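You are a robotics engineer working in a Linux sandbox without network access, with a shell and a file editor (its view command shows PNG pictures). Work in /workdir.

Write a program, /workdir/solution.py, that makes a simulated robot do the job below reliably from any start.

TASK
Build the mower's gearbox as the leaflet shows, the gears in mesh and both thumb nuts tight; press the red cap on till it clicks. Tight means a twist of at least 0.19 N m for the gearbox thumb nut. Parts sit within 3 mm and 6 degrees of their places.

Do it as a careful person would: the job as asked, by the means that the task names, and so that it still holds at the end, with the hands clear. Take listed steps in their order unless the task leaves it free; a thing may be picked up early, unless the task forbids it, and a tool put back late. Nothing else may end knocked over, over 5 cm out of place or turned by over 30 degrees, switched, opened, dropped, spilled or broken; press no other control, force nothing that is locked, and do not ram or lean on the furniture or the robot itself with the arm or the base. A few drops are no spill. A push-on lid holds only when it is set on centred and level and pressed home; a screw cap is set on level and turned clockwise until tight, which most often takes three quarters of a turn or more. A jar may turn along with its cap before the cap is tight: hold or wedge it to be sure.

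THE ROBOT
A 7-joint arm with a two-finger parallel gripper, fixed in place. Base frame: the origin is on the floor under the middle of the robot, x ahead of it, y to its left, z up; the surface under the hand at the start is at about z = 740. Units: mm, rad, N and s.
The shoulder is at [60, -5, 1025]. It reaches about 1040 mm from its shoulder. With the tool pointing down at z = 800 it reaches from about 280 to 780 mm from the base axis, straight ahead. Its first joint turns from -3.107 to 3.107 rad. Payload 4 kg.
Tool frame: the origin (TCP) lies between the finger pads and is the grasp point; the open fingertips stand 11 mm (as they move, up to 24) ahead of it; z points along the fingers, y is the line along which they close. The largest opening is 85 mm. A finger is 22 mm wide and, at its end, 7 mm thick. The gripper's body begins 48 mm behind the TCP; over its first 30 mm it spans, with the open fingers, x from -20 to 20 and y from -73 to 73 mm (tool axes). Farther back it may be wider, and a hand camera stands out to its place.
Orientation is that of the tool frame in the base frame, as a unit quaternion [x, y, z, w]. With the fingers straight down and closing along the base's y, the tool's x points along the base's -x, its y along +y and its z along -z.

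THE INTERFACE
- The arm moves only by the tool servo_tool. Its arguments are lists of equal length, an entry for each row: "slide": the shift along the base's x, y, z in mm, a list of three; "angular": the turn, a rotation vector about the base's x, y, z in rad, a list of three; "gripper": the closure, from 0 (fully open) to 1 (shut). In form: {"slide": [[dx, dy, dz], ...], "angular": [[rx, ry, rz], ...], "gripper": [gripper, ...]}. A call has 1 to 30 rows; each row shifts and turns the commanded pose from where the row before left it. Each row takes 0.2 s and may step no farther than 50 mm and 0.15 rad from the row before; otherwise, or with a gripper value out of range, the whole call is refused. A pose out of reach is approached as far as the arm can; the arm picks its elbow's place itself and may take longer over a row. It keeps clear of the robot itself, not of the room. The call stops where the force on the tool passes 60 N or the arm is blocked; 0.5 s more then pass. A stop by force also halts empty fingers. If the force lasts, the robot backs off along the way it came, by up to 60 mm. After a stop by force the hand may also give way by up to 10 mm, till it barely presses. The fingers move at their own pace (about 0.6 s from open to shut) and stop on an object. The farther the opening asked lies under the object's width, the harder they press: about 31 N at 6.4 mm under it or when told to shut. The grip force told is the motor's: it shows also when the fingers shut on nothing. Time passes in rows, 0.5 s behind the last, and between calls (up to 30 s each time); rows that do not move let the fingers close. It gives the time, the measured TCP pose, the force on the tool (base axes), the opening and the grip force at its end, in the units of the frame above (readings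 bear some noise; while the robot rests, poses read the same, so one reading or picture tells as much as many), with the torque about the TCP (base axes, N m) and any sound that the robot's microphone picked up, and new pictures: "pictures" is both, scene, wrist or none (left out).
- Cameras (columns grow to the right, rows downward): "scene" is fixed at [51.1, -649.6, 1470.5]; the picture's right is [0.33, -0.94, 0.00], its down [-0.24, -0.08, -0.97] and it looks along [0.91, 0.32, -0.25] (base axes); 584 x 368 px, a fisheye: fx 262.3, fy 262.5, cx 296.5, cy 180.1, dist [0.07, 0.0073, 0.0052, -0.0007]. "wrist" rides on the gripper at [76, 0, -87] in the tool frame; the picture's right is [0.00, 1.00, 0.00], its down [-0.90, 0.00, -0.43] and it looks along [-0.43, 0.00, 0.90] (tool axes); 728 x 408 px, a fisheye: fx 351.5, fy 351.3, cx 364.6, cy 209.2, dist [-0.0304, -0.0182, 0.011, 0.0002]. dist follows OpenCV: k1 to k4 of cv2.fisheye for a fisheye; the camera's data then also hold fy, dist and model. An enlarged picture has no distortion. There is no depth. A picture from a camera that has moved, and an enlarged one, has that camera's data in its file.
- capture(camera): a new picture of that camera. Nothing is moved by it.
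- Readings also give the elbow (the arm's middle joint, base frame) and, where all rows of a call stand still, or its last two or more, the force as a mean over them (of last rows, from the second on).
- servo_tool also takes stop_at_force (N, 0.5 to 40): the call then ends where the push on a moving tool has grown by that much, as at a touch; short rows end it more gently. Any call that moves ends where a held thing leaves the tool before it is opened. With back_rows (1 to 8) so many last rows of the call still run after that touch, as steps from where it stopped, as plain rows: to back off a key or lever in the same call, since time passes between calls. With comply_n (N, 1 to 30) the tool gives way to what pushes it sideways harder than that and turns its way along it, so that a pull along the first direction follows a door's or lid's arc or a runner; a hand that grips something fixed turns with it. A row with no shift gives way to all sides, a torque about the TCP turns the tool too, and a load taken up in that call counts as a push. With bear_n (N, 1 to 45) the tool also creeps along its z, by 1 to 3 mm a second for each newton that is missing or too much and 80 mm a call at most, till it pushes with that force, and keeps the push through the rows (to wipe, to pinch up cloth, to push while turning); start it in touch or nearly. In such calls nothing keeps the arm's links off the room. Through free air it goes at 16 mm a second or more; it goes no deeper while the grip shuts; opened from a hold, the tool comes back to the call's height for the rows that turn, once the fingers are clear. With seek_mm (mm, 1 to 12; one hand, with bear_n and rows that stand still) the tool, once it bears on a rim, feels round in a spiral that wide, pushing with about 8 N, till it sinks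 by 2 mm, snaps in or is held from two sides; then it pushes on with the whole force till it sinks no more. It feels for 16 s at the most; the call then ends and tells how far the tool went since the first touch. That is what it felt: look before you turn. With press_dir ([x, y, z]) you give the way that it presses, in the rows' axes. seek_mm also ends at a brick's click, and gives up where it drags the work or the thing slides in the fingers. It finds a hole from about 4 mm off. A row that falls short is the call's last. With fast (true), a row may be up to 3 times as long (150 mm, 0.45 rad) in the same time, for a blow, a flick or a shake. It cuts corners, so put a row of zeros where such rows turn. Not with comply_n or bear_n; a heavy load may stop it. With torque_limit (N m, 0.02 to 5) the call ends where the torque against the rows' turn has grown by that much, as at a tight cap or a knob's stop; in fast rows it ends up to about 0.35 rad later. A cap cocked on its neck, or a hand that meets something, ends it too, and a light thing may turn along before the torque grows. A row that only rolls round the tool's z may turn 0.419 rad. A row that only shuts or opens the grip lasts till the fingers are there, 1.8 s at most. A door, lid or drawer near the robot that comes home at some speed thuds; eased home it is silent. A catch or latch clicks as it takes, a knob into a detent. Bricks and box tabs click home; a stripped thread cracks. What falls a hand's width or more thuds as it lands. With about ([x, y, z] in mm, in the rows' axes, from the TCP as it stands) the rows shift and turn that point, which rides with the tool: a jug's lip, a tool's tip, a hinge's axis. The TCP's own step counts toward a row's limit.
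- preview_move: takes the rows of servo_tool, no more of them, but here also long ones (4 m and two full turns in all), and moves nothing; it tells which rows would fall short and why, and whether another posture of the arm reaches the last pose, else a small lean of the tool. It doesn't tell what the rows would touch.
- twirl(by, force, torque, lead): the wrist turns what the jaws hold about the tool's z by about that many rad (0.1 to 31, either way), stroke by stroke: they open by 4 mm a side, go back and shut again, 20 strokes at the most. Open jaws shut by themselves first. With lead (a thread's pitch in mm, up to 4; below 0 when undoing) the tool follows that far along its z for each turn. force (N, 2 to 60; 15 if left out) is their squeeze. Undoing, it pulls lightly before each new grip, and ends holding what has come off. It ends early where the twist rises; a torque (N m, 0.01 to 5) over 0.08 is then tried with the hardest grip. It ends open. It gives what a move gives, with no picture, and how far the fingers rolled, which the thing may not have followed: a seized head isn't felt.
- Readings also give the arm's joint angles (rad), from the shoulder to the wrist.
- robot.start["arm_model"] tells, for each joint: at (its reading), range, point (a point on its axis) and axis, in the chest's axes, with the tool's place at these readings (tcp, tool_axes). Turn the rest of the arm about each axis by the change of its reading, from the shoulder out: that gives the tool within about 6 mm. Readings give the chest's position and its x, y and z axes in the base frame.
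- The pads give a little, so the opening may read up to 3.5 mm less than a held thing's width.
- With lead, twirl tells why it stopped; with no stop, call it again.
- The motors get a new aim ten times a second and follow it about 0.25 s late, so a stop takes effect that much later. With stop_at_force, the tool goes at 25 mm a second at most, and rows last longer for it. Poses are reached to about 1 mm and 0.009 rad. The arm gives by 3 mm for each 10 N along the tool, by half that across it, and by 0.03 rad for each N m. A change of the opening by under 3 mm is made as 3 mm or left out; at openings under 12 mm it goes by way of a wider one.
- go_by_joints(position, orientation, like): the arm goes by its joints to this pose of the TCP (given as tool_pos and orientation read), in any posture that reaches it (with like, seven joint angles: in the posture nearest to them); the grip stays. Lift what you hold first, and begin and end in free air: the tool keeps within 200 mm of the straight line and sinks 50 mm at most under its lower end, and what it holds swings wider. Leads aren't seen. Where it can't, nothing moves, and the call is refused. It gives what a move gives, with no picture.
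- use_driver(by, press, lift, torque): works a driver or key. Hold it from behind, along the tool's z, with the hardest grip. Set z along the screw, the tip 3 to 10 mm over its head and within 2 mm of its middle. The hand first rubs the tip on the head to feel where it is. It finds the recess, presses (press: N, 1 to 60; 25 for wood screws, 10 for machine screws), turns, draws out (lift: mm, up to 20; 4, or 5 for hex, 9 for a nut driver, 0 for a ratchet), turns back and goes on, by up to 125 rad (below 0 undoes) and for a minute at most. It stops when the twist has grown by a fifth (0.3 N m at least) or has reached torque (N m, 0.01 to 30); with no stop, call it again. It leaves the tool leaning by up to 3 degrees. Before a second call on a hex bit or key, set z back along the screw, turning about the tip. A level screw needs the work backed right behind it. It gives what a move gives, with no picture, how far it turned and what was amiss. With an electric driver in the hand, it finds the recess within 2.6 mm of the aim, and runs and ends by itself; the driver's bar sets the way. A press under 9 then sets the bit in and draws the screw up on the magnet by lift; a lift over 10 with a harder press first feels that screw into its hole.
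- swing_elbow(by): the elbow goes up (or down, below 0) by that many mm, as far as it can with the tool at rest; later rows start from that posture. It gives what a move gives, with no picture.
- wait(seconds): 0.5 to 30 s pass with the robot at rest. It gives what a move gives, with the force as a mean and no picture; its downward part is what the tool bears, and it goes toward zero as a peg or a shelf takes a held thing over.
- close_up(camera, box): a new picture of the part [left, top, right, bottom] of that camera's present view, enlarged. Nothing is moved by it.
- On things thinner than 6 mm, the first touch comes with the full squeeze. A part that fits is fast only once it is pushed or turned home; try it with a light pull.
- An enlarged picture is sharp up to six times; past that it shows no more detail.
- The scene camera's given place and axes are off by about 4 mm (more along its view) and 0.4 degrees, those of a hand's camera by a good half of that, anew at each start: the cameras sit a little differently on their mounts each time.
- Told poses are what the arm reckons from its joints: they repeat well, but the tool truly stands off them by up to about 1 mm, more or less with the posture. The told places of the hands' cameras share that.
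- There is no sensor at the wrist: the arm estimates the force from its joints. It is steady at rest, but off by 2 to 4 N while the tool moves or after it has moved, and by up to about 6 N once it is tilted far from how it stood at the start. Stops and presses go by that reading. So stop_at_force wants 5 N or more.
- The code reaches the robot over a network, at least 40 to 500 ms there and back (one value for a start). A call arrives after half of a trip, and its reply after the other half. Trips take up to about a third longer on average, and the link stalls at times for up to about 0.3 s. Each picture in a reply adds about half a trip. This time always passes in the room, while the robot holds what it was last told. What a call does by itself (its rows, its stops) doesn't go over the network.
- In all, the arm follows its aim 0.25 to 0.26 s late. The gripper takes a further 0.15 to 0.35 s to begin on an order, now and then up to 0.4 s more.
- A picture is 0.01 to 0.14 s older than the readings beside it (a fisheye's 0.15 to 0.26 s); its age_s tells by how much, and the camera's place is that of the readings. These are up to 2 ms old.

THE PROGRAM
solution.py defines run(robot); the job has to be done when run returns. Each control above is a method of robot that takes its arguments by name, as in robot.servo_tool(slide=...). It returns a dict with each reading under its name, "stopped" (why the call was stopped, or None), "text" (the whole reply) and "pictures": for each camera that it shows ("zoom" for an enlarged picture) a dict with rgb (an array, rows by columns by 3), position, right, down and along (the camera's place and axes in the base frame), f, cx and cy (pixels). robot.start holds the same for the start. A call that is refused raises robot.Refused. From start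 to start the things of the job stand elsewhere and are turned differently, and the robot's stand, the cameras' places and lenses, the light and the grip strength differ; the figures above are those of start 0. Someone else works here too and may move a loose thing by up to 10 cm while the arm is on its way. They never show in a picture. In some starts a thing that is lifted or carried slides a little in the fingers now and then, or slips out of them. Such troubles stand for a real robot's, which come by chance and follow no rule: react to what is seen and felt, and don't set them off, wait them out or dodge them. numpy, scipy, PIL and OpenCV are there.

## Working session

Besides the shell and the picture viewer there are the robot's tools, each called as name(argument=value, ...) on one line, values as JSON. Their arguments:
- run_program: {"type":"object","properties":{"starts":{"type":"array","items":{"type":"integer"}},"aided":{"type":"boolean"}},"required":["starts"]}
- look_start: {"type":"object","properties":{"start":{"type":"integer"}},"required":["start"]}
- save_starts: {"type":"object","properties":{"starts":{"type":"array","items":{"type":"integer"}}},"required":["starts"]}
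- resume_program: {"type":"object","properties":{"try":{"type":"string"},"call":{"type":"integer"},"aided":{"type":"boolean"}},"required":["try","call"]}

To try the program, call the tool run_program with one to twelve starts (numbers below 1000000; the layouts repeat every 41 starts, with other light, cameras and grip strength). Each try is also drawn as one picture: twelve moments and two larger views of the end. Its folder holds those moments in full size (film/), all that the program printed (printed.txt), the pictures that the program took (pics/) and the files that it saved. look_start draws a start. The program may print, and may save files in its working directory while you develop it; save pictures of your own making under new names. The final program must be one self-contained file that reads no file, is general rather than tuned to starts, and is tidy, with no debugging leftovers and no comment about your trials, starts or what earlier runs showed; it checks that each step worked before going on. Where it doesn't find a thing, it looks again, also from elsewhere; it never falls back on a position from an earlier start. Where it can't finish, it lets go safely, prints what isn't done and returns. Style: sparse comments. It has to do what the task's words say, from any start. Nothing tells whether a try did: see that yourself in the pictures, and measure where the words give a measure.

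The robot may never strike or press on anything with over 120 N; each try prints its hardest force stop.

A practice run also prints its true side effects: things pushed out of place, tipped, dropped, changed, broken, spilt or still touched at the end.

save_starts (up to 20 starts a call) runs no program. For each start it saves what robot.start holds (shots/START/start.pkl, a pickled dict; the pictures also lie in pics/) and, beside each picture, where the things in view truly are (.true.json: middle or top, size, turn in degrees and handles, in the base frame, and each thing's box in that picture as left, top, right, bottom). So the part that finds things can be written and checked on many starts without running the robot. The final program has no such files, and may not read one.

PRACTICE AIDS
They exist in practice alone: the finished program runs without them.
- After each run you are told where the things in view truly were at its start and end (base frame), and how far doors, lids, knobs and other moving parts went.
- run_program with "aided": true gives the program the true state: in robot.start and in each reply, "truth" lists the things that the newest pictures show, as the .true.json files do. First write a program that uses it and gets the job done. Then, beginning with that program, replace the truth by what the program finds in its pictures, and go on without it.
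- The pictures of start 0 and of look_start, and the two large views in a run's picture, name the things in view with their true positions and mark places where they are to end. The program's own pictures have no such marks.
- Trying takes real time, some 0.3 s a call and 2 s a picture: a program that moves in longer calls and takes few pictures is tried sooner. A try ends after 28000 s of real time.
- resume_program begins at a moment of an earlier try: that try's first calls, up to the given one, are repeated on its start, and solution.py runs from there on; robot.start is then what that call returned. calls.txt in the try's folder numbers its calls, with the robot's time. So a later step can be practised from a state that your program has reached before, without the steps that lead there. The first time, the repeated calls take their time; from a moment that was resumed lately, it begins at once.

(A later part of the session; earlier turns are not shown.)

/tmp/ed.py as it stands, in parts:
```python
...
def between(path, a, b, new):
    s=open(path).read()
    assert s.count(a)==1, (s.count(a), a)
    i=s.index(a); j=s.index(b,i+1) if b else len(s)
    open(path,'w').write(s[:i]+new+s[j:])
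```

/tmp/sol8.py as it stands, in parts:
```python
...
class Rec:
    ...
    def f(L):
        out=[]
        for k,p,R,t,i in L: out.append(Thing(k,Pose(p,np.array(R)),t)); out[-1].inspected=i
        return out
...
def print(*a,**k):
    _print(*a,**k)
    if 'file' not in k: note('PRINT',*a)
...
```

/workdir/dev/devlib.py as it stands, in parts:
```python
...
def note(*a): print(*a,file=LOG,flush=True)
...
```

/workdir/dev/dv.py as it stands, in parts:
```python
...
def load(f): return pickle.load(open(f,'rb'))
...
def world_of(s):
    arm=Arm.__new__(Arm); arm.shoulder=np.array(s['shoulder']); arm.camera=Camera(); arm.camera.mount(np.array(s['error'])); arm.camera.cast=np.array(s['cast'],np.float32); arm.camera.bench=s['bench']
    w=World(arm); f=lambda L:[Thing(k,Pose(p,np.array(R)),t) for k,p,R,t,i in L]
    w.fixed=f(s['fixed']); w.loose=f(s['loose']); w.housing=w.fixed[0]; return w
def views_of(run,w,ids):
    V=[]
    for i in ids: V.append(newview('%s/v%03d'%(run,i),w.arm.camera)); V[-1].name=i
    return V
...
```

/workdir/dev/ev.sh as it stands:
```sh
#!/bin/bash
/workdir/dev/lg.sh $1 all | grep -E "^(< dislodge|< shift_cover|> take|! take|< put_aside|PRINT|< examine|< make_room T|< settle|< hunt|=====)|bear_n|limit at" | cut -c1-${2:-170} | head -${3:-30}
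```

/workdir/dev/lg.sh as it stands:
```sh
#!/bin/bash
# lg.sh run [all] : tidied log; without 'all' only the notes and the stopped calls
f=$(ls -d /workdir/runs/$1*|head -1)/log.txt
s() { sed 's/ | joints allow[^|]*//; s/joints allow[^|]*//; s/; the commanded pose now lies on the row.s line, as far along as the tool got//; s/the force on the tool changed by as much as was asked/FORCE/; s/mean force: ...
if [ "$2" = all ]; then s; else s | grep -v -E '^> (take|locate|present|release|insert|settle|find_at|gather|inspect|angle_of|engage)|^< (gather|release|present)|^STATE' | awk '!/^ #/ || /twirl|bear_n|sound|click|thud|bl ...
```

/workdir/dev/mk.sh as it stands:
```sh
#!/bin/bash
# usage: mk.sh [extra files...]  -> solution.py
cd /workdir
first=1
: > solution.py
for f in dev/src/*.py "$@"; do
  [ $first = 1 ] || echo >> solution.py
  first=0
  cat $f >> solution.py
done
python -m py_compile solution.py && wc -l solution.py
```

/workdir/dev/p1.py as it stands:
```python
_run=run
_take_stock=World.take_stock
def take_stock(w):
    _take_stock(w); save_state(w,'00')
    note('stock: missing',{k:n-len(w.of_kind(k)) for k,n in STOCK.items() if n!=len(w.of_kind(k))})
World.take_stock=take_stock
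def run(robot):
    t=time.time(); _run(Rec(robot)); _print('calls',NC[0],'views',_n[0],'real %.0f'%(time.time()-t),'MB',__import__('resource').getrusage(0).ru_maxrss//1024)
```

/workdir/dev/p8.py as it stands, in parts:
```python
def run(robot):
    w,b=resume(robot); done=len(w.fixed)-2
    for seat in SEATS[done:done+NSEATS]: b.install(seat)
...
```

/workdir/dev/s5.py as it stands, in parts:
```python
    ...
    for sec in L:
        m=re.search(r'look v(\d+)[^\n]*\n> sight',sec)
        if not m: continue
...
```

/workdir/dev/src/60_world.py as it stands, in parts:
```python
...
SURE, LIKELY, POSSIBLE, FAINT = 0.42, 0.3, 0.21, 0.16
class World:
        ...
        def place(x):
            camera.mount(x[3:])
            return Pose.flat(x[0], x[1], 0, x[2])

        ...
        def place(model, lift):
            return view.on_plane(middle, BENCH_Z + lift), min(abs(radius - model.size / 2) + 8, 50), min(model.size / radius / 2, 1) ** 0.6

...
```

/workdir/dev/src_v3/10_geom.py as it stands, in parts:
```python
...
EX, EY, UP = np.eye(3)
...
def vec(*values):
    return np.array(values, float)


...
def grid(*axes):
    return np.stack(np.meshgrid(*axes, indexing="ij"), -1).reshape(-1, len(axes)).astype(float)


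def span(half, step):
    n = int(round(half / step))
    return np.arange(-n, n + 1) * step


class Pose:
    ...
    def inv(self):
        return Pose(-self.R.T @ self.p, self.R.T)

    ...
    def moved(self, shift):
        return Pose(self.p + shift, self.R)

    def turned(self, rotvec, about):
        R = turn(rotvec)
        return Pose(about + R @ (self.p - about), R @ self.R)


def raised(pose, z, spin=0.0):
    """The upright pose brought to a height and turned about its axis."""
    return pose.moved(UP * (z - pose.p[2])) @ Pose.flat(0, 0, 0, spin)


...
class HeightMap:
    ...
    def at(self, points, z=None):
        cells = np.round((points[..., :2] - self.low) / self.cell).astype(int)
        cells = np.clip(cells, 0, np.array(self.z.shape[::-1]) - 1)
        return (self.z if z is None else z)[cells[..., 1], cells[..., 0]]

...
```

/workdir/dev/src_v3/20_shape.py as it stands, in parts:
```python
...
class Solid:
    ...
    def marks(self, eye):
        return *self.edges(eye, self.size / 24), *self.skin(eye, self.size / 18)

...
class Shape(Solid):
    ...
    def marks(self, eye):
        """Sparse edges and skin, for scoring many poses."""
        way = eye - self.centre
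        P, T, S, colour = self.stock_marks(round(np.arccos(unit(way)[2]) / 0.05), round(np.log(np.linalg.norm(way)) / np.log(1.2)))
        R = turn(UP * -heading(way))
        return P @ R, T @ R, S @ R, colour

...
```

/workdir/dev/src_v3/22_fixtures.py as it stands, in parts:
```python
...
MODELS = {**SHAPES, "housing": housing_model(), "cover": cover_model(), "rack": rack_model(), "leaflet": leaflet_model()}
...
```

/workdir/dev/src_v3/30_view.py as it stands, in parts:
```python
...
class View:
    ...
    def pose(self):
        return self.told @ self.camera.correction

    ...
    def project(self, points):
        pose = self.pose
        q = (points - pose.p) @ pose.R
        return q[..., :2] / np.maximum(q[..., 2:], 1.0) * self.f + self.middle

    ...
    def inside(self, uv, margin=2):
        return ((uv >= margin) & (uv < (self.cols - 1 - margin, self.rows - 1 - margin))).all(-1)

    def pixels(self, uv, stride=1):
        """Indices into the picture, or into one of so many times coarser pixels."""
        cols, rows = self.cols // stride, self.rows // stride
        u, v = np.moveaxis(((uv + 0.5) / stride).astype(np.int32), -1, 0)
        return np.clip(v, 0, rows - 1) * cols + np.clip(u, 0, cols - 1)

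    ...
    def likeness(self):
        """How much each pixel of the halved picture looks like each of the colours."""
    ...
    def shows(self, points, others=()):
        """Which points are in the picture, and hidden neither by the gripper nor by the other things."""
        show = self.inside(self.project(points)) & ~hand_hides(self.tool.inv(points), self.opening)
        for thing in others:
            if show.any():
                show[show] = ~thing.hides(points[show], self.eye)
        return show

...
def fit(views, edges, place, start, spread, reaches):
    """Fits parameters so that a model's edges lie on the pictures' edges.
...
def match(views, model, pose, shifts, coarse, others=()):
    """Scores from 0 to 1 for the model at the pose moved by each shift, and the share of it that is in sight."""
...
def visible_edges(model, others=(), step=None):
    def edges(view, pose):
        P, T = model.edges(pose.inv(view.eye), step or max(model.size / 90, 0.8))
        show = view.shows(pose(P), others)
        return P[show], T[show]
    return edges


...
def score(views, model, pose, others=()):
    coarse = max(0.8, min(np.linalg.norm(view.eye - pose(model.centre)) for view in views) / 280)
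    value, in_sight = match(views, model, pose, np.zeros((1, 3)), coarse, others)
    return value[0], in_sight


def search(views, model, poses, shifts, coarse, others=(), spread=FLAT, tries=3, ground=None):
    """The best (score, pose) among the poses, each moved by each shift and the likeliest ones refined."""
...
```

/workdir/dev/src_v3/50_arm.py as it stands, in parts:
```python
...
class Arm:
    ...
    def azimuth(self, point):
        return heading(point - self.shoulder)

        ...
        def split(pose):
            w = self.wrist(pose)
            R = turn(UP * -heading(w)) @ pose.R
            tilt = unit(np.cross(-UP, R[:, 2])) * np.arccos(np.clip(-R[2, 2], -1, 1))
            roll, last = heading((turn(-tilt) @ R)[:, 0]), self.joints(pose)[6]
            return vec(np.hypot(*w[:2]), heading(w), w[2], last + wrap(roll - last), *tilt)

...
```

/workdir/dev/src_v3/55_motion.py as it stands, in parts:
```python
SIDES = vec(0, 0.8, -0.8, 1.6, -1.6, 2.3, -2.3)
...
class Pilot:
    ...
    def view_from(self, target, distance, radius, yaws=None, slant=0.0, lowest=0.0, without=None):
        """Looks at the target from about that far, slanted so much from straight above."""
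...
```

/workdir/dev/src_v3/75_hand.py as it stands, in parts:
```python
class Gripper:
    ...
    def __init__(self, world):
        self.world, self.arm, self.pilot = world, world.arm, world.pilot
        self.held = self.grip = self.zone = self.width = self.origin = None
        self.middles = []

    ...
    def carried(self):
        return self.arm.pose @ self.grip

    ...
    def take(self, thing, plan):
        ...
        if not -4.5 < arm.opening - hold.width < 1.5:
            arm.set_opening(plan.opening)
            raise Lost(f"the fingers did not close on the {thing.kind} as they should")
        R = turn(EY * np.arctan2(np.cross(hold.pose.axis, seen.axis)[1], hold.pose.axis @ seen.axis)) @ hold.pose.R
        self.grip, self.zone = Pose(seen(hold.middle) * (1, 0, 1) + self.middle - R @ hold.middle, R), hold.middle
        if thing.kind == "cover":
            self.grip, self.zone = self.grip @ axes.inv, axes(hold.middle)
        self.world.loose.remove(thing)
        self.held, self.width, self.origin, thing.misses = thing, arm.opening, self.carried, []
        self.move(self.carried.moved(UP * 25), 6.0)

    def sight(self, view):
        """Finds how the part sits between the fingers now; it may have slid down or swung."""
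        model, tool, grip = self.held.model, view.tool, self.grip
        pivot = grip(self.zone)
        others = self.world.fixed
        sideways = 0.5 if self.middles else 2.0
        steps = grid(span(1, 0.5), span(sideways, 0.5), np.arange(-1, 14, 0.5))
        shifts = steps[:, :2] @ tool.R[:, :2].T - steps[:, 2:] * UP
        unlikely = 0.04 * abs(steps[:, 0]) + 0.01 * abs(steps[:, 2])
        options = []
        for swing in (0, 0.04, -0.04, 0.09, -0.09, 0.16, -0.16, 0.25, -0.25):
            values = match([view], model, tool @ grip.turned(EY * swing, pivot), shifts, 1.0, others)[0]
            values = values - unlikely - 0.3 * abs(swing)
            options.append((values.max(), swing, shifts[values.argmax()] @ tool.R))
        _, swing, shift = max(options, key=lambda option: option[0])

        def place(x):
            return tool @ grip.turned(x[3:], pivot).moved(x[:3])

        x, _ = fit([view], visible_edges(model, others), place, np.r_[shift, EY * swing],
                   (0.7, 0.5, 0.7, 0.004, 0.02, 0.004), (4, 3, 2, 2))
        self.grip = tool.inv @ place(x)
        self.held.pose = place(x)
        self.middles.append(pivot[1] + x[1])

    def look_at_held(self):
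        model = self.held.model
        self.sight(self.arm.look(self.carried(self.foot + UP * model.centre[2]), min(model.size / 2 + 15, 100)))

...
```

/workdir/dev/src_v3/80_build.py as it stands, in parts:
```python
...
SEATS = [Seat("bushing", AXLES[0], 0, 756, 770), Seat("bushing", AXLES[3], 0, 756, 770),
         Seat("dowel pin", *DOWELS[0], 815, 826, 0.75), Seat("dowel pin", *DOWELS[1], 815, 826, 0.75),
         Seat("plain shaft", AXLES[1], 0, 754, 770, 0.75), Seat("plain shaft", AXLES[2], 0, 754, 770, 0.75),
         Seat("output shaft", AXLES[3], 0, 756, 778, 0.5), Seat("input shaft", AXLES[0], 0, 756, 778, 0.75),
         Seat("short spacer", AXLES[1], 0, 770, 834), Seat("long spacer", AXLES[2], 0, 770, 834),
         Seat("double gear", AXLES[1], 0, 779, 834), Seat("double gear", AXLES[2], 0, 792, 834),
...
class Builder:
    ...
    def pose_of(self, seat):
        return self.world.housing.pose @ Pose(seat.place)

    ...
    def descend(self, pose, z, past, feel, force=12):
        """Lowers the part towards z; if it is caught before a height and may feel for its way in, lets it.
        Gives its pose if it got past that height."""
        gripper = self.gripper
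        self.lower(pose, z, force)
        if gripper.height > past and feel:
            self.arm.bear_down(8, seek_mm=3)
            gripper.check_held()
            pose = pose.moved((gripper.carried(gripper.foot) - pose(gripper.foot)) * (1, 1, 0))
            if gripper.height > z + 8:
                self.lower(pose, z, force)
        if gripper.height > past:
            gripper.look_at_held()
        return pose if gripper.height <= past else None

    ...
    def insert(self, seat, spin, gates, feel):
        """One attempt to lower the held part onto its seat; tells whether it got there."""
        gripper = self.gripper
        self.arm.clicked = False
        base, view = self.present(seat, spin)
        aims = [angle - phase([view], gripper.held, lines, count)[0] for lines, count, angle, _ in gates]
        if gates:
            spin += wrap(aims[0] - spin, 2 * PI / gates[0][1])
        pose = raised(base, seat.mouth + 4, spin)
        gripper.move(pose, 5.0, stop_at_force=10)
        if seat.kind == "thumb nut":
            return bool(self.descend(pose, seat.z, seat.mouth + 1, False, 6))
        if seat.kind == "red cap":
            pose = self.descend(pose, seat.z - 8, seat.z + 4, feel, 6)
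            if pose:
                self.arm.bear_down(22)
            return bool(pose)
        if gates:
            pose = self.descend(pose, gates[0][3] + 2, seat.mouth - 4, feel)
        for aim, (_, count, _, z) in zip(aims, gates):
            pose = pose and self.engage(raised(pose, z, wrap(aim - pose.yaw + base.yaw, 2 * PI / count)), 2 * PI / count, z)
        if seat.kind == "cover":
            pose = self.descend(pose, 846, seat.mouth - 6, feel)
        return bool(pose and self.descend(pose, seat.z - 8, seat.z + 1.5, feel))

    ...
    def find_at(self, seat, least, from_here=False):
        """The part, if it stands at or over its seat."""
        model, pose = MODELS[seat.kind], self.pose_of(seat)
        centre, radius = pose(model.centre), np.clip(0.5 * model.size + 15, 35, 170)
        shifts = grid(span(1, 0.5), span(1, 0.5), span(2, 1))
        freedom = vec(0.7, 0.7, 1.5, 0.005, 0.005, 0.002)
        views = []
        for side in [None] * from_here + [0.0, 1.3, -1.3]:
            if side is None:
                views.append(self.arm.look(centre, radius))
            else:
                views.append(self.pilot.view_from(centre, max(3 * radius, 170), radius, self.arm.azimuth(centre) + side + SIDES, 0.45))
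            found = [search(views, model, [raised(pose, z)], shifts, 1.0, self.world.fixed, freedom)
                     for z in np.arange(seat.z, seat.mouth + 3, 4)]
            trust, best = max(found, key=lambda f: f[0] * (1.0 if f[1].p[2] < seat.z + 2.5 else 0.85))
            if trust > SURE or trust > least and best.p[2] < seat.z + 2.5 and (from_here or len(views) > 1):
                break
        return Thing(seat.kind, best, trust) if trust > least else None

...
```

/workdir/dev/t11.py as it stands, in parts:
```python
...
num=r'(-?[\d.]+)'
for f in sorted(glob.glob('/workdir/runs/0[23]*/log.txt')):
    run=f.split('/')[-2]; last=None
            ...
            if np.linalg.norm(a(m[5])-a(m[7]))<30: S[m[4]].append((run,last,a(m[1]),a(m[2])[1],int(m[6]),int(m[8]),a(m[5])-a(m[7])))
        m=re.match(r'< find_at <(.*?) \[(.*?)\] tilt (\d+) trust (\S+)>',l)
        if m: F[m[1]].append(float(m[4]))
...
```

```bash
cd /workdir && cat > dev/t12.py <<'EOF'
from dv import *
import re,collections,multiprocessing as mp
def parts(views,model,pose,others):
    out=[]
    for view in views:
        P,T,S,colour=model.marks(pose.inv(view.eye)); Q=pose(S); sh=view.shows(Q,others); uv=view.project(Q[sh])
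        out.append(view.likeness[view.pixels(uv,2),colour[sh]].sum()/255/(sh.sum()+1))
    return np.mean(out)
def find(w,seat,views):
    model=MODELS[seat.kind]; pose=w.housing.pose@Pose(seat.place)
    shifts = grid(span(1, 0.5), span(1, 0.5), span(2, 1)); freedom = vec(0.7, 0.7, 1.5, 0.005, 0.005, 0.002)
    found = [search(views, model, [raised(pose, z)], shifts, 1.0, w.fixed, freedom) for z in np.arange(seat.z, seat.mouth + 3, 4)]
    trust, best = max(found, key=lambda f: f[0] * (1.0 if f[1].p[2] < seat.z + 2.5 else 0.85))
    return round(trust,2),round(parts(views,model,best,w.fixed),2),round(best.p[2]-seat.z,1),round(score(views,model,best,w.fixed)[1],2)
def one(run):
    k=None; at={}; take={}
    for l in open(run+'/log.txt'):
        m=re.match(r'===== (\d+)',l)
        if m: k=int(m[1])
        m=re.search(r'look v(\d+)',l)
        if m: last=int(m[1])
        if l.startswith('< find_at <'): at[k]=last
    R=[]
    for k,seat in enumerate(SEATS):
        if k not in at: continue
        w=world_of(load(run+'/state_%02d.pkl'%k))
        R.append((seat.kind,k,1,run[-10:],*find(w,seat,views_of(run,w,[at[k]]))))
        for j in range(max(k-4,0),k):
            if j not in at: continue
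            w=world_of(load(run+'/state_%02d.pkl'%(j+1)))
            need=[x for x in SEATS[j+1:k] if np.allclose(x.place[:2],seat.place[:2]) or x.kind=='cover']
            V=views_of(run,w,[at[j]]); c=w.housing.pose(seat.place+MODELS[seat.kind].centre)
            if not need and V[0].inside(V[0].project(c),10): R.append((seat.kind,k,0,run[-10:],*find(w,seat,V)))
    return R
runs=sorted(glob.glob('/workdir/runs/03[01]*'))
with mp.Pool(3) as p: R=sum(p.map(one,runs),[])
pickle.dump(R,open('/tmp/t12.pkl','wb'))
for k,seat in enumerate(SEATS):
    T=np.array([r[4:] for r in R if r[1]==k and r[2]]); F=np.array([r[4:] for r in R if r[1]==k and not r[2]]).reshape(-1,4)
    print(k,seat.kind,'TP trust',T[:,0].min(),'col',T[:,1].min(),'dz',T[:,2].min(),T[:,2].max(),'| FP',len(F),F[F[:,0].argmax()] if len(F) else '', 'maxcol',F[:,1].max() if len(F) else '')
EOF
cd dev && nproc && time python t12.py; grep -n "dowel pin\"" src/20_shape.py
```

```text
2
0 bushing TP trust 0.77 col 0.96 dz -0.3 0.5 | FP 0  maxcol 
1 bushing TP trust 0.76 col 0.85 dz -0.2 2.5 | FP 0  maxcol 
2 dowel pin TP trust 0.43 col 0.79 dz -2.1 1.4 | FP 0  maxcol 
3 dowel pin TP trust 0.37 col 0.55 dz -1.9 0.8 | FP 0  maxcol 
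4 plain shaft TP trust 0.7 col 0.97 dz -1.0 1.7 | FP 0  maxcol 
5 plain shaft TP trust 0.8 col 0.97 dz -0.9 1.7 | FP 0  maxcol 
6 output shaft TP trust 0.6 col 0.89 dz -0.5 1.0 | FP 0  maxcol 
7 input shaft TP trust 0.75 col 0.96 dz -1.7 0.9 | FP 1 [ 0.02  0.79 17.9   0.24] maxcol 0.79
8 short spacer TP trust 0.36 col 0.39 dz 0.6 1.3 | FP 36 [0.27 0.8  1.8  0.54] maxcol 0.91
9 long spacer TP trust 0.69 col 0.79 dz -0.0 1.1 | FP 24 [0.   0.   0.   0.76] maxcol 0.0
10 double gear TP trust 0.62 col 0.99 dz -1.7 -1.2 | FP 12 [ 0.19  0.98 34.1   0.49] maxcol 0.99
11 double gear TP trust 0.64 col 0.99 dz -2.0 -1.3 | FP 23 [0.26 0.91 1.   0.5 ] maxcol 0.97
12 bronze gear TP trust 0.61 col 0.96 dz -0.3 0.1 | FP 7 [0.   0.01 0.   0.56] maxcol 0.03
13 long spacer TP trust 0.77 col 0.94 dz -0.2 0.9 | FP 24 [0.   0.   0.   0.87] maxcol 0.0
14 short spacer TP trust 0.44 col 0.63 dz 0.3 1.3 | FP 24 [ 0.19  0.77 -2.    0.61] maxcol 0.93
15 cover TP trust 0.57 col 0.93 dz -0.4 0.5 | FP 33 [ 0.12  0.23 27.9   0.12] maxcol 0.23
16 thumb nut TP trust 0.38 col 0.67 dz 0.8 2.1 | FP 12 [0.   0.05 0.   1.  ] maxcol 0.06
17 thumb nut TP trust 0.39 col 0.6 dz 1.0 2.3 | FP 12 [0.   0.05 0.   1.  ] maxcol 0.23
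18 pulley TP trust 0.66 col 0.89 dz -0.1 0.3 | FP 13 [0.   0.06 0.   1.  ] maxcol 0.41
19 red cap TP trust 0.76 col 0.94 dz 0.3 1.2 | FP 12 [0. 0. 0. 1.] maxcol 0.0
167:    "dowel pin": pin("black", 4, 28, 1.2, 1.0),
real	1m0.559s
user	1m54.175s
sys	0m4.366s
```

```bash
cd /workdir && cat > dev/t13.py <<'EOF'
import glob,re,numpy as np,collections
D=collections.defaultdict(list); K=[]
for f in sorted(glob.glob('/workdir/runs/0[23]*/log.txt')):
    last=None
    for l in open(f):
        m=re.match(r'===== (\d+) (.*) t ',l)
        if m: k=(int(m[1]),m[2])
        m=re.match(r'\s*@ lower to (\S+): height (\S+) off \[(.*?)\]',l)
        if m: last=(float(m[2])-float(m[1])-8,np.linalg.norm(np.array(m[3].split(),float)))
        if l.startswith('< insert True') and last: D[k].append(last)
        m=re.search(r'since the first touch: \[(.*?)\](.*)',l)
        if m: K.append((f.split('/')[-2],k[1],m[1],m[2][20:70].strip()))
for k,L in sorted(D.items()): L=np.array(L); print(k,len(L),'dz',np.percentile(L[:,0],[0,50,100]).round(1),'off',L[:,1].max().round(1))
for k in K: print(*k)
EOF
python dev/t13.py
```

```text
(0, 'bushing') 28 dz [-1.  -0.2  0.6] off 0.9
(1, 'bushing') 28 dz [-0.7 -0.1  0.5] off 0.8
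(2, 'dowel pin') 29 dz [-1.7  0.  10.1] off 1.1
(3, 'dowel pin') 30 dz [-1.3 -0.3  8.2] off 1.4
(4, 'plain shaft') 25 dz [-1.8 -0.3  1.1] off 2.2
(5, 'plain shaft') 25 dz [-0.8 -0.2  0.8] off 0.9
(6, 'output shaft') 24 dz [-0.4  0.1  0.7] off 1.0
(7, 'input shaft') 24 dz [-3.1 -0.2  1.3] off 1.0
(8, 'short spacer') 24 dz [-0.6  0.3  1.7] off 1.1
(9, 'long spacer') 24 dz [-0.3  0.2  1.4] off 1.0
(10, 'double gear') 24 dz [-1.8 -0.8  0.4] off 0.9
(11, 'double gear') 24 dz [-1.3 -0.8 -0.1] off 1.2
(12, 'bronze gear') 24 dz [-0.4 -0.1  2.5] off 0.8
(13, 'long spacer') 24 dz [-0.8  0.2  1. ] off 1.1
(14, 'short spacer') 24 dz [-1.1  0.3  0.7] off 1.4
(15, 'cover') 23 dz [-0.7  0.   0.3] off 1.1
(16, 'thumb nut') 22 dz [-1.1 -0.2  0.2] off 1.0
(17, 'thumb nut') 22 dz [-1.4 -0.3  0.6] off 1.0
(18, 'pulley') 21 dz [-0.6  0.   0.3] off 1.1
(19, 'red cap') 21 dz [-1.   0.9  1.7] off 1.2
020_start4 dowel pin -0.4, 0.1, -8.8 it sank and bears again, or is held from two side
020_start5 dowel pin -0.2, 0.5, -9.0 it sank and bears again, or is held from two side
029_start7 dowel pin -1.6, -1.4, -7.4 it sank and bears again, or is held from two side
030_start18 dowel pin -0.7, 0.9, -0.1 it sank and bears again, or is held from two side
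031_start24 dowel pin -1.8, 2.3, -10.4 it sank and bears again, or is held from two side
032_start22 dowel pin 3.6, -8.0, -14.0 it sank and bears again, or is held from two side
```

```bash
cd /workdir && python - <<'EOF'
import sys; sys.path.insert(0,'/workdir/dev'); from ed import *
H='dev/src/75_hand.py'
between(H,'    def sight(self','    def look_at_held','''    def sight(self, view):
        """Finds how the part sits between the fingers now; it may have slid down."""
        model, tool, grip = self.held.model, view.tool, self.grip
        pivot, others = grip(self.zone), self.world.fixed
        steps = grid(span(1, 0.5), span(0.5 if self.middles else 2.0, 0.5), np.arange(-1 - round(self.slide), 14, 0.5))
        shifts = steps[:, :2] @ tool.R[:, :2].T - steps[:, 2:] * UP
        values = match([view], model, tool @ grip, shifts, 1.0, others)[0]
        best = np.argmax(values - 0.04 * abs(steps[:, 0]) - 0.01 * abs(steps[:, 2]))

        def place(x):
            return tool @ grip.turned(x[3:], pivot).moved(x[:3])

        x, _ = fit([view], visible_edges(model, others), place, np.r_[shifts[best] @ tool.R, 0, 0, 0],
                   (0.7, 0.5, 0.7, 0.004, 0.02, 0.004), (4, 3, 2, 2))
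        self.grip, self.slide = tool.inv @ place(x), max(self.slide + steps[best, 2], 0)
        self.held.pose = place(x)
        self.middles.append(pivot[1] + x[1])

''')
sub(H,'self.held = self.grip = self.zone = self.width = self.origin = None','self.held = self.grip = self.zone = self.width = self.slide = self.origin = None')
sub(H,'self.held, self.width, self.origin, thing.misses = thing, arm.opening, self.carried, []','self.held, self.width, self.slide, self.origin, thing.misses = thing, arm.opening, 0.0, self.carried, []')
B='dev/src/80_build.py'
sub(B,'''            pose = pose.moved((gripper.carried(gripper.foot) - pose(gripper.foot)) * (1, 1, 0))
''','''            shift = (gripper.carried(gripper.foot) - pose(gripper.foot)) * (1, 1, 0)
            if np.linalg.norm(shift) > 4.5:
                return None
            pose = pose.moved(shift)
''')
sub(B,'return bool(pose and self.descend(pose, seat.z - 8, seat.z + 1.5, feel))','return bool(pose and self.descend(pose, seat.z - 8, seat.z + 1.5, feel) and gripper.height > seat.z - 5)')
sub(B,'''            if trust > SURE or trust > least and best.p[2] < seat.z + 2.5 and (from_here or len(views) > 1):
                break
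''','''            if trust > (LIKELY + SURE) / 2 and (len(views) > 1 or from_here and best.p[2] < seat.z + 2.5):
                break
''')
EOF
sed -n '/^def fit/,/^def match/p' dev/src/30_view.py
```

```text
def fit(views, edges, place, start, spread, reaches):
    """Fits parameters so that a model's edges lie on the pictures' edges.

    place(x) gives the model's pose, edges(view, pose) its visible points and tangents;
    spread is the parameters' prior deviation, reaches the search widths in pixels."""
    start, spread = np.array(start, float), np.array(spread, float)
    x = start.copy()
    support = 0.0
    for reach in reaches:
        pose, matches = place(x), []
        for view in views:
            P, T = edges(view, pose)
            if len(P):
                uv, normal = view.trace(pose(P), T @ pose.R.T)
                offset, weight = view.snap(uv, normal, reach)
                matches.append((view, P, normal, np.sum(uv * normal, 1) + offset, weight))
        if not matches:
            break
        weight = np.concatenate([m[4] for m in matches])

        def misfit(values):
            at = place(values)
            return np.concatenate([np.sum(v.project(at(P)) * n, 1) - aim for v, P, n, aim, _ in matches])

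        error = misfit(x)
        J = np.stack([misfit(x + d) - error for d in np.diag(spread * 1e-3)], 1) * 1e3
        step, width = np.zeros(len(x)), max(0.3 * reach, 0.8)
        for _ in range(5):
            w = weight / (1 + ((error + J @ step) / width) ** 2) ** 2 / (3 * width) ** 2
            step = -np.linalg.solve(J.T @ (J * w[:, None]) + np.eye(len(x)), J.T @ (w * error) + (x - start) / spread)
        x += step * spread
        support = np.mean((np.abs(error + J @ step) < 1.5 * width) * np.minimum(2 * weight, 1))
    place(x)
    return x, support


def match(views, model, pose, shifts, coarse, others=()):
```

```bash
cd /workdir && cat > dev/p9.py <<'EOF'
def probe(self,seat,tag):
    model, pose = MODELS[seat.kind], self.pose_of(seat)
    centre, radius = pose(model.centre), np.clip(0.5 * model.size + 15, 35, 170)
    shifts = grid(span(1, 0.5), span(1, 0.5), span(2, 1)); freedom = vec(0.7, 0.7, 1.5, 0.005, 0.005, 0.002); views=[]; out=[]
    fixed=self.world.fixed[:len(self.world.fixed)-(tag=='full')]
    for side in [0.0, 1.3, -1.3]:
        views.append(self.pilot.view_from(centre, max(3 * radius, 170), radius, self.arm.azimuth(centre) + side + SIDES, 0.45))
        found = [search(views, model, [raised(pose, z)], shifts, 1.0, fixed, freedom) for z in np.arange(seat.z, seat.mouth + 3, 4)]
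        trust, best = max(found, key=lambda f: f[0] * (1.0 if f[1].p[2] < seat.z + 2.5 else 0.85))
        out.append('%.2f(%+.1f)'%(trust,best.p[2]-seat.z))
    note('PROBE',SEATS.index(seat),seat.kind,tag,*out)
_install2=Builder.install
def install2(self,seat):
    on=SEATS.index(seat) in (2,3,8,11,14,16)
    if on: probe(self,seat,'empty')
    _install2(self,seat)
    if on: probe(self,seat,'full')
Builder.install=install2
EOF
dev/mk.sh dev/devlib.py dev/p9.py dev/p1.py
```

```text
2485 solution.py
```

run_program(starts=[25,26,27,28,29,22], aided=true)

```text
start 25: the program ran to its end; ended at 2402 s after 1018 calls; force stops 0; side effects: none; picture: runs/033_start25/film.png
truly, at the start (base frame, mm): bronze bushing middle [406.0, -547.0, 751.0], turned 61.0 degrees; plain shaft middle [168.0, -599.0, 788.0], turned -135.0 degrees; dowel pin middle [144.0, -433.0, 754.0], turned -30.0 degrees; bronze bushing middle [656.0, -363.0, 751.0], turned 63.0 degrees; plain shaft middle [137.0, -629.0, 788.0], turned -135.0 degrees; short spacer middle [524.0, -360.0, 744.0], turned 5.0 degrees; double gear middle [685.0, -111.0, 752.0], turned -132.0 degrees; long spacer middle [492.0, -221.0, 751.0], turned -177.0 degrees; long spacer middle [539.0, -124.0, 751.0], turned -91.0 degrees; double gear middle [433.0, -54.0, 752.0], turned -149.0 degrees; short spacer middle [479.0, -467.0, 744.0], turned 147.0 degrees; input shaft middle [35.0, -493.0, 794.0], turned -66.0 degrees; output shaft middle [92.0, -460.0, 780.0], turned 8.0 degrees; bronze gear middle [-94.0, -652.0, 749.0], turned -161.0 degrees; gearbox cover middle [263.0, -275.0, 752.0], turned -136.0 degrees; belt pulley middle [168.0, -805.0, 749.0], turned 109.0 degrees
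truly, at the end (base frame, mm): plain shaft middle [382.0, -424.0, 794.0], turned 101.0 degrees; plain shaft middle [339.0, -467.0, 794.0], turned 90.0 degrees; dowel pin middle [330.0, -563.0, 829.0], turned 107.0 degrees; output shaft middle [297.0, -509.0, 796.0], turned -113.0 degrees; gearbox cover middle [354.0, -453.0, 838.0], turned -135.0 degrees; belt pulley middle [424.0, -382.0, 845.0], turned 36.0 degrees; gearbox thumb nut middle [458.0, -349.0, 847.0], turned 15.0 degrees; gearbox thumb nut middle [250.0, -556.0, 847.0], turned -91.0 degrees; red shaft cap middle [424.0, -382.0, 862.0], turned -160.0 degrees; gearbox leaflet middle [578.0, -640.0, 873.0], turned -135.0 degrees
Trouble: the bushing slipped out of the fingers.
Trouble: the thumb nut slipped out of the fingers.
The gearbox is built.
calls 1018 views 206 real 1292 MB 407

start 26: the program ran to its end; ended at 2046 s after 876 calls; force stops 0; side effects: none; picture: runs/033_start26/film.png
truly, at the start (base frame, mm): bronze bushing middle [785.0, 299.0, 751.0], turned -38.0 degrees; plain shaft middle [668.0, -351.0, 788.0], turned -107.0 degrees; dowel pin middle [644.0, -279.0, 754.0], turned 18.0 degrees; bronze bushing middle [546.0, 231.0, 751.0], turned 139.0 degrees; plain shaft middle [656.0, -392.0, 788.0], turned -107.0 degrees; dowel pin middle [457.0, -303.0, 754.0], turned -151.0 degrees; double gear middle [642.0, 407.0, 752.0], turned 102.0 degrees; long spacer middle [717.0, -224.0, 751.0], turned -117.0 degrees; long spacer middle [629.0, 175.0, 751.0], turned -90.0 degrees; double gear middle [448.0, 338.0, 752.0], turned 153.0 degrees; input shaft middle [485.0, -571.0, 794.0], turned -118.0 degrees; output shaft middle [569.0, -283.0, 780.0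], turned 14.0 degrees; bronze gear middle [451.0, -383.0, 749.0], turned -112.0 degrees; gearbox cover middle [474.0, -20.0, 752.0], turned -94.0 degrees; belt pulley middle [810.0, -342.0, 749.0], turned -148.0 degrees; gearbox thumb nut middle [741.0, 145.0, 752.0], turned -171.0 degrees
truly, at the end (base frame, mm): plain shaft middle [620.0, -30.0, 794.0], turned -137.0 degrees; plain shaft middle [620.0, -91.0, 794.0], turned -167.0 degrees; dowel pin middle [681.0, -166.0, 829.0], turned 124.0 degrees; output shaft middle [620.0, -151.0, 796.0], turned -64.0 degrees; gearbox cover middle [620.0, -71.0, 838.0], turned -90.0 degrees; belt pulley middle [620.0, 30.0, 845.0], turned 154.0 degrees; gearbox thumb nut middle [620.0, -217.0, 847.0], turned -57.0 degrees; gearbox thumb nut middle [620.0, 77.0, 847.0], turned 58.0 degrees; red shaft cap middle [620.0, 29.0, 862.0], turned 126.0 degrees; gearbox leaflet middle [898.0, -51.0, 873.0], turned -89.0 degrees
Trouble: the thumb nut is no longer where it was.
The gearbox is built.
calls 876 views 186 real 1219 MB 284

start 27: the program ran to its end; ended at 2109 s after 909 calls; force stops 0; side effects: none; picture: runs/033_start27/film.png
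truly, at the start (base frame, mm): bronze bushing middle [72.0, 698.0, 751.0], turned 40.0 degrees; plain shaft middle [657.0, 255.0, 788.0], turned -22.0 degrees; bronze bushing middle [92.0, 481.0, 751.0], turned -151.0 degrees; plain shaft middle [696.0, 239.0, 788.0], turned -22.0 degrees; short spacer middle [82.0, 559.0, 744.0], turned -46.0 degrees; double gear middle [296.0, 765.0, 752.0], turned -132.0 degrees; long spacer middle [365.0, 714.0, 751.0], turned 104.0 degrees; long spacer middle [134.0, 510.0, 751.0], turned -52.0 degrees; double gear middle [225.0, 575.0, 752.0], turned 113.0 degrees; input shaft middle [646.0, 96.0, 755.0], turned -33.0 degrees; output shaft middle [479.0, 112.0, 780.0], turned -37.0 degrees; bronze gear middle [564.0, 31.0, 749.0], turned 142.0 degrees; gearbox cover middle [375.0, 275.0, 752.0], turned -45.0 degrees; belt pulley middle [711.0, 35.0, 749.0], turned 53.0 degrees; gearbox thumb nut middle [351.0, 563.0, 752.0], turned -161.0 degrees; gearbox thumb nut middle [196.0, 448.0, 752.0], turned -79.0 degrees
truly, at the end (base frame, mm): plain shaft middle [460.0, 417.0, 794.0], turned -68.0 degrees; dowel pin middle [598.0, 365.0, 829.0], turned -121.0 degrees; plain shaft middle [502.0, 375.0, 794.0], turned -142.0 degrees; dowel pin middle [402.0, 388.0, 829.0], turned -104.0 degrees; output shaft middle [545.0, 333.0, 796.0], turned -66.0 degrees; gearbox cover middle [488.0, 389.0, 838.0], turned -45.0 degrees; belt pulley middle [418.0, 460.0, 845.0], turned 32.0 degrees; gearbox thumb nut middle [384.0, 493.0, 847.0], turned 98.0 degrees; gearbox thumb nut middle [592.0, 285.0, 847.0], turned 112.0 degrees; red shaft cap middle [417.0, 460.0, 862.0], turned -47.0 degrees; gearbox leaflet middle [664.0, 581.0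, 873.0], turned -49.0 degrees
Trouble: the bronze gear is no longer where it was.
The gearbox is built.
calls 909 views 191 real 1169 MB 277

start 28: the program ran to its end; ended at 2157 s after 871 calls; force stops 0; side effects: none; picture: runs/033_start28/film.png
truly, at the start (base frame, mm): bronze bushing middle [312.0, 502.0, 751.0], turned -37.0 degrees; plain shaft middle [652.0, 148.0, 788.0], turned -45.0 degrees; dowel pin middle [610.0, -77.0, 754.0], turned 50.0 degrees; bronze bushing middle [412.0, 678.0, 751.0], turned -131.0 degrees; plain shaft middle [682.0, 118.0, 788.0], turned -45.0 degrees; short spacer middle [289.0, 694.0, 744.0], turned 94.0 degrees; double gear middle [144.0, 669.0, 752.0], turned 36.0 degrees; long spacer middle [572.0, 509.0, 751.0], turned 156.0 degrees; long spacer middle [571.0, 450.0, 751.0], turned 51.0 degrees; double gear middle [82.0, 483.0, 752.0], turned -151.0 degrees; short spacer middle [403.0, 584.0, 744.0], turned -32.0 degrees; input shaft middle [785.0, 127.0, 794.0], turned -70.0 degrees; output shaft middle [682.0, -69.0, 780.0], turned -145.0 degrees; bronze gear middle [568.0, 11.0, 749.0], turned 44.0 degrees; gearbox cover middle [423.0, 213.0, 752.0], turned -51.0 degrees; belt pulley middle [720.0, 221.0, 749.0], turned -145.0 degrees
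truly, at the end (base frame, mm): plain shaft middle [495.0, 382.0, 794.0], turned -90.0 degrees; plain shaft middle [537.0, 339.0, 794.0], turned -90.0 degrees; dowel pin middle [633.0, 329.0, 829.0], turned 169.0 degrees; output shaft middle [580.0, 297.0, 796.0], turned -178.0 degrees; gearbox cover middle [523.0, 353.0, 838.0], turned -45.0 degrees; belt pulley middle [452.0, 424.0, 845.0], turned -69.0 degrees; gearbox thumb nut middle [419.0, 458.0, 847.0], turned 101.0 degrees; gearbox thumb nut middle [627.0, 250.0, 847.0], turned 116.0 degrees; red shaft cap middle [453.0, 424.0, 862.0], turned 81.0 degrees; gearbox leaflet middle [691.0, 581.0, 873.0], turned -46.0 degrees
Trouble: the short spacer is no longer where it was.
The gearbox is built.
calls 871 views 182 real 1200 MB 282

start 29: the program ran to its end; ended at 2245 s after 954 calls; force stops 0; side effects: none; picture: runs/033_start29/film.png
truly, at the start (base frame, mm): bronze bushing middle [439.0, 218.0, 751.0], turned 90.0 degrees; plain shaft middle [470.0, -346.0, 788.0], turned -85.0 degrees; bronze bushing middle [596.0, 144.0, 751.0], turned -122.0 degrees; plain shaft middle [474.0, -389.0, 788.0], turned -85.0 degrees; short spacer middle [475.0, 155.0, 744.0], turned -16.0 degrees; double gear middle [343.0, 236.0, 752.0], turned -68.0 degrees; long spacer middle [622.0, 253.0, 751.0], turned 178.0 degrees; long spacer middle [508.0, 224.0, 751.0], turned -39.0 degrees; double gear middle [418.0, 402.0, 752.0], turned 12.0 degrees; short spacer middle [246.0, 242.0, 744.0], turned 49.0 degrees; input shaft middle [329.0, -494.0, 755.0], turned -82.0 degrees; output shaft middle [638.0, -291.0, 780.0], turned 138.0 degrees; bronze gear middle [296.0, -400.0, 749.0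], turned -170.0 degrees; gearbox cover middle [302.0, -77.0, 752.0], turned -85.0 degrees; belt pulley middle [646.0, -391.0, 749.0], turned 36.0 degrees; gearbox thumb nut middle [538.0, 170.0, 752.0], turned 41.0 degrees
truly, at the end (base frame, mm): plain shaft middle [470.0, -30.0, 794.0], turned 146.0 degrees; dowel pin middle [531.0, -165.0, 829.0], turned 1.0 degrees; plain shaft middle [470.0, -90.0, 794.0], turned -174.0 degrees; output shaft middle [470.0, -150.0, 796.0], turned 62.0 degrees; gearbox cover middle [470.0, -70.0, 838.0], turned -90.0 degrees; belt pulley middle [470.0, 30.0, 845.0], turned -28.0 degrees; gearbox thumb nut middle [470.0, -217.0, 847.0], turned -177.0 degrees; gearbox thumb nut middle [470.0, 77.0, 847.0], turned 45.0 degrees; red shaft cap middle [470.0, 30.0, 862.0], turned -87.0 degrees; gearbox leaflet middle [741.0, -9.0, 873.0], turned -90.0 degrees
Trouble: the bushing is no longer where it was.
Trouble: the thumb nut slipped out of the fingers.
The gearbox is built.
calls 954 views 201 real 1228 MB 301

start 22: the program ran to its end; ended at 5460 s after 1928 calls; force stops 0; side effects: none; picture: runs/033_start22/film.png
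truly, at the start (base frame, mm): bronze bushing middle [321.0, 507.0, 751.0], turned -10.0 degrees; plain shaft middle [575.0, 120.0, 788.0], turned -34.0 degrees; dowel pin middle [412.0, 306.0, 762.0], turned 106.0 degrees; bronze bushing middle [120.0, 633.0, 751.0], turned 18.0 degrees; plain shaft middle [610.0, 95.0, 788.0], turned -34.0 degrees; dowel pin middle [772.0, 74.0, 754.0], turned -124.0 degrees; short spacer middle [219.0, 425.0, 744.0], turned -67.0 degrees; double gear middle [158.0, 535.0, 752.0], turned -32.0 degrees; long spacer middle [431.0, 670.0, 751.0], turned 105.0 degrees; long spacer middle [32.0, 510.0, 751.0], turned -36.0 degrees; double gear middle [76.0, 442.0, 752.0], turned -38.0 degrees; short spacer middle [350.0, 627.0, 744.0], turned 169.0 degrees; input shaft middle [610.0, -108.0, 794.0], turned -39.0 degrees; output shaft middle [739.0, 173.0, 780.0], turned -49.0 degrees; bronze gear middle [511.0, -3.0, 749.0], turned -132.0 degrees; gearbox cover middle [315.0, 225.0, 752.0], turned -58.0 degrees
truly, at the end (base frame, mm): bronze bushing middle [417.0, 389.0, 767.0], turned -116.0 degrees; plain shaft middle [460.0, 346.0, 794.0], turned -79.0 degrees; dowel pin middle [598.0, 294.0, 829.0], turned 119.0 degrees; bronze bushing middle [544.0, 262.0, 767.0], turned 24.0 degrees; plain shaft middle [610.0, 95.0, 788.0], turned -34.0 degrees; dowel pin middle [402.0, 317.0, 829.0], turned -169.0 degrees; short spacer middle [219.0, 425.0, 744.0], turned -67.0 degrees; double gear middle [158.0, 535.0, 752.0], turned -32.0 degrees; long spacer middle [431.0, 670.0, 751.0], turned 105.0 degrees; long spacer middle [32.0, 510.0, 751.0], turned -36.0 degrees; double gear middle [76.0, 442.0, 752.0], turned -38.0 degrees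; short spacer middle [350.0, 627.0, 744.0], turned 169.0 degrees; input shaft middle [610.0, -108.0, 794.0], turned -39.0 degrees; output shaft middle [739.0, 173.0, 780.0], turned -49.0 degrees; bronze gear middle [511.0, -3.0, 749.0], turned -132.0 degrees; gearbox cover middle [315.0, 225.0, 752.0], turned -58.0 degrees
Trouble: the plain shaft is no longer where it was.
Trouble: the plain shaft is no longer where it was.
Trouble: the plain shaft is no longer where it was.
Trouble: the plain shaft is no longer where it was.
Trouble: there is no way to take the plain shaft.
Trouble: there is no way to take the plain shaft.
Trouble: there is no way to take the plain shaft.
Trouble: there is no way to take the plain shaft.
Stopped: the plain shaft could not be fitted. Not fitted: plain shaft, output shaft, input shaft, short spacer, long spacer, double gear, double gear, bronze gear, long spacer, short spacer, cover, thumb nut, thumb nut, pulley, red cap.
calls 1928 views 405 real 3633 MB 507
```

```bash
cd /workdir; grep -h PROBE runs/033*/log.txt | sort -k2,2n -k3,5 -s | awk '{k=$2" "$3" "$5; $1=$2=$3=$4=$5=""; a[k]=a[k]" |"$0} END{for(k in a) print k":"a[k]}' | sort -n | sed 's/  */ /g; s/0\././g' | cut -c1-260; dev/lg.sh 033_start22 all | awk '/===== 4 /,0' | grep -E "^(=====|PRINT|< (take|locate|inspect|examine|put_aside|dislodge|make_room|gather)|> take|! )" | head -36 | cut -c1-175
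```

```text
2 dowel empty: | .20(-1.9) .17(-2.1) .13(-2.7) | .22(-2.4) .15(-2.4) .11(-2.5) | .16(-2.1) .15(-2.1) .12(+9.6) | .17(-2.0) .15(-2.0) .08(-1.7) | .20(-1.9) .18(-2.3) .11(-2.5) | .13(-2.2) .13(-2.2) .09(-2.5)
2 dowel full: | .63(-.6) .58(+.7) .63(+.3) | .65(-.4) .63(+.1) .62(-.2) | .51(-.5) .54(+.6) .56(+.1) | .62(-1.4) .61(+.5) .64(+.5) | .57(-2.0) .61(-.6) .63(-.5) | .52(-.6) .52(+.8) .55(-.8)
3 dowel empty: | .15(+1.3) .16(+1.6) .14(+1.4) | .13(+.1) .09(-2.1) .10(-2.4) | .10(-1.1) .12(-2.1) .12(+1.1) | .12(+1.0) .13(-2.2) .14(+9.3) | .11(+9.8) .14(+9.4) .17(+9.4) | .13(+9.5) .08(-1.9) .08(-2.3)
3 dowel full: | .45(+.3) .47(+.9) .48(+.7) | .55(+1.1) .62(-.9) .58(-.5) | .45(-.3) .52(+.3) .55(+.3) | .48(+1.2) .55(+.2) .54(+.1) | .53(-.4) .57(-1.3) .55(+.1) | .47(-.2) .54(-.4) .53(-.4)
8 short empty: | .10(-1.7) .11(-1.9) .11(-2.0) | .10(-1.6) .13(-1.6) .13(-2.0) | .00(+.0) .00(+.0) .00(+.0) | .10(-2.1) .13(-2.2) .13(-2.3) | .09(-1.7) .12(-1.8) .11(-1.8)
8 short full: | .37(+.6) .38(-.5) .40(-.7) | .39(+.9) .44(+1.1) .42(-.3) | .32(+.9) .35(+.5) .38(-.1) | .37(+1.2) .38(+.8) .40(-.7) | .37(+1.1) .41(+.4) .39(-.2)
11 double empty: | .07(+38.1) .07(+18.1) .07(+17.9) | .09(+39.1) .00(+.0) .00(+.0) | .10(+38.8) .10(+17.9) .10(+18.9) | .10(-2.0) .00(+.0) .00(+.0) | .12(+42.9) .00(+.0) .08(+2.2)
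11 double full: | .89(-1.3) .73(-.6) .74(-.8) | .85(-1.4) .78(-.5) .74(-.4) | .89(-1.1) .91(-.8) .81(-.4) | .83(-1.1) .77(-.5) .81(-.9) | .93(-1.3) .75(-.7) .76(-.6)
14 short empty: | .12(-2.2) .15(-2.5) .18(-1.7) | .08(-2.1) .11(+1.7) .17(-1.6) | .14(-.7) .19(-1.3) .17(-1.2) | .13(-2.6) .19(-1.8) .15(-.8) | .13(-2.3) .14(-2.7) .15(-2.3)
14 short full: | .41(+.5) .49(-.5) .55(-.5) | .38(+.9) .55(+.5) .55(+.1) | .40(+1.0) .54(+.3) .55(+.2) | .44(+1.1) .59(+.8) .56(-.9) | .42(+.9) .56(+.1) .51(-.1)
16 thumb empty: | .00(+.0) .00(+.0) .00(+.0) | .00(+.0) .00(+.0) .00(+.0) | .00(+.0) .00(+.0) .00(+.0) | .00(+.0) .00(+.0) .00(+.0) | .00(+.0) .00(+.0) .00(+.0)
16 thumb full: | .44(+.1) .40(+.2) .47(-.6) | .46(+1.1) .41(+.4) .44(+.5) | .41(+2.4) .38(+.3) .45(+.3) | .46(+.7) .40(+1.3) .44(+.5) | .51(+1.0) .43(-.7) .44(-.9)
===== 4 plain shaft t 1201.7
< gather [<plain shaft [304.9 -79.4 788. ] tilt 0 trust 0.57>] 0s
< inspect [v117] <plain shaft [302.1 -79. 788. ] tilt 0 trust 0.62> true [302.1 -79.2 788. ] tilt 0 z [748.0, 828.0] yaw 11 2s
> take <plain shaft [302.1 -79. 788. ] tilt 0 trust 0.62> <plan 0.49 lean 0 x 0 holdcost 0.12 open 28>
< locate None <plain shaft [302.1 -79.3 788. ] tilt 0 trust 0.62> true [302.1 -79.2 788. ] tilt 0 z [748.0, 828.0] yaw 11 0s
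< locate None <plain shaft [301.7 -79.2 788. ] tilt 0 trust 0.62> true [302.1 -79.2 788. ] tilt 0 z [748.0, 828.0] yaw 11 0s
< take None <plain shaft [301.8 -79.2 788. ] tilt 0 trust 0.62> true [302.1 -79.2 788. ] tilt 0 z [748.0, 828.0] yaw 11 6s
===== 5 plain shaft t 1245.3
< examine None <plain shaft [ 6.9 -24.3 769.6] tilt 91 trust 0.62> true [ 61.1 -0.6 794. ] tilt 0 z [754.0, 834.0] yaw -34 8s
< gather [<plain shaft [ 6.9 -24.3 769.6] tilt 91 trust 0.62>] 20s
< inspect [v125] <plain shaft [ 13.9 -22.8 769.6] tilt 90 trust 0.28> true [ 61.1 -0.6 794. ] tilt 0 z [754.0, 834.0] yaw -34 4s
< examine None <plain shaft [122.2 -69.2 746. ] tilt 90 trust 0.38> true [ 61.1 -0.6 794. ] tilt 0 z [754.0, 834.0] yaw -34 12s
< examine None <plain shaft [ -7.4 -68.9 753.9] tilt 90 trust 0.39> true [ 61.1 -0.6 794. ] tilt 0 z [754.0, 834.0] yaw -34 11s
< examine None <plain shaft [ 30.4 -34.9 866.3] tilt 16 trust 0.50> true [ 61.1 -0.6 794. ] tilt 0 z [754.0, 834.0] yaw -34 12s
< gather [<plain shaft [ 30.4 -34.9 866.3] tilt 16 trust 0.50>] 49s
< inspect [v133] <plain shaft [ 27.7 -29.8 866.2] tilt 16 trust 0.16> true [ 61.1 -0.6 794. ] tilt 0 z [754.0, 834.0] yaw -34 4s
< examine None <plain shaft [ 20.7 -68.9 780. ] tilt 0 trust 0.44> true [ 61.1 -0.6 794. ] tilt 0 z [754.0, 834.0] yaw -34 11s
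< gather [<plain shaft [ 20.7 -68.9 780. ] tilt 0 trust 0.44>] 22s
< inspect [v137] <plain shaft [ 24.2 -67.1 780. ] tilt 0 trust 0.50> true [ 61.1 -0.6 794. ] tilt 0 z [754.0, 834.0] yaw -34 4s
< put_aside False <plain shaft [ 24.2 -67.1 780. ] tilt 0 trust 0.50> true [ 61.1 -0.6 794. ] tilt 0 z [754.0, 834.0] yaw -34 30s
< make_room False <plain shaft [ 24.2 -67.1 780. ] tilt 0 trust 0.50> true [ 61.1 -0.6 794. ] tilt 0 z [754.0, 834.0] yaw -34 0s
< examine None <plain shaft [-12.8 -75.9 810.5] tilt 16 trust 0.43> true [ 61.1 -0.6 794. ] tilt 0 z [754.0, 834.0] yaw -34 10s
< dislodge True <plain shaft [-12.8 -75.9 810.5] tilt 16 trust 0.43> true [ 61.1 -0.6 794. ] tilt 0 z [754.0, 834.0] yaw -34 27s
< gather [<plain shaft [-12.8 -75.9 810.5] tilt 16 trust 0.43>] 0s
< inspect [v140] <plain shaft [-12.8 -75.9 810.5] tilt 16 trust 0.00> true [ 61.1 -0.6 794. ] tilt 0 z [754.0, 834.0] yaw -34 5s
< examine None <plain shaft [172.2 -74.1 778. ] tilt 48 trust 0.40> true [ 61.1 -0.6 794. ] tilt 0 z [754.0, 834.0] yaw -34 12s
< examine None <plain shaft [-25.9 -67.3 754. ] tilt 90 trust 0.40> true [ 61.1 -0.6 794. ] tilt 0 z [754.0, 834.0] yaw -34 12s
< examine None <plain shaft [112.7 -67.8 788. ] tilt 0 trust 0.47> true [ 61.1 -0.6 794. ] tilt 0 z [754.0, 834.0] yaw -34 11s
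< gather [<plain shaft [112.7 -67.8 788. ] tilt 0 trust 0.47>] 50s
< inspect [v148] <plain shaft [119. -69. 788.] tilt 0 trust 0.43> true [ 61.1 -0.6 794. ] tilt 0 z [754.0, 834.0] yaw -34 3s
> take <plain shaft [119. -69. 788.] tilt 0 trust 0.43> <plan 0.85 lean 0 x 7 holdcost 0.33 open 28>
! locate Lost('the plain shaft is no longer where it was')
! take Lost('the plain shaft is no longer where it was')
! fetch Lost('the plain shaft is no longer where it was')
PRINT Trouble: the plain shaft is no longer where it was.
< examine None <plain shaft [183.8 -79.7 807.2] tilt 38 trust 0.49> true [ 61.1 -0.6 794. ] tilt 0 z [754.0, 834.0] yaw -34 13s
```

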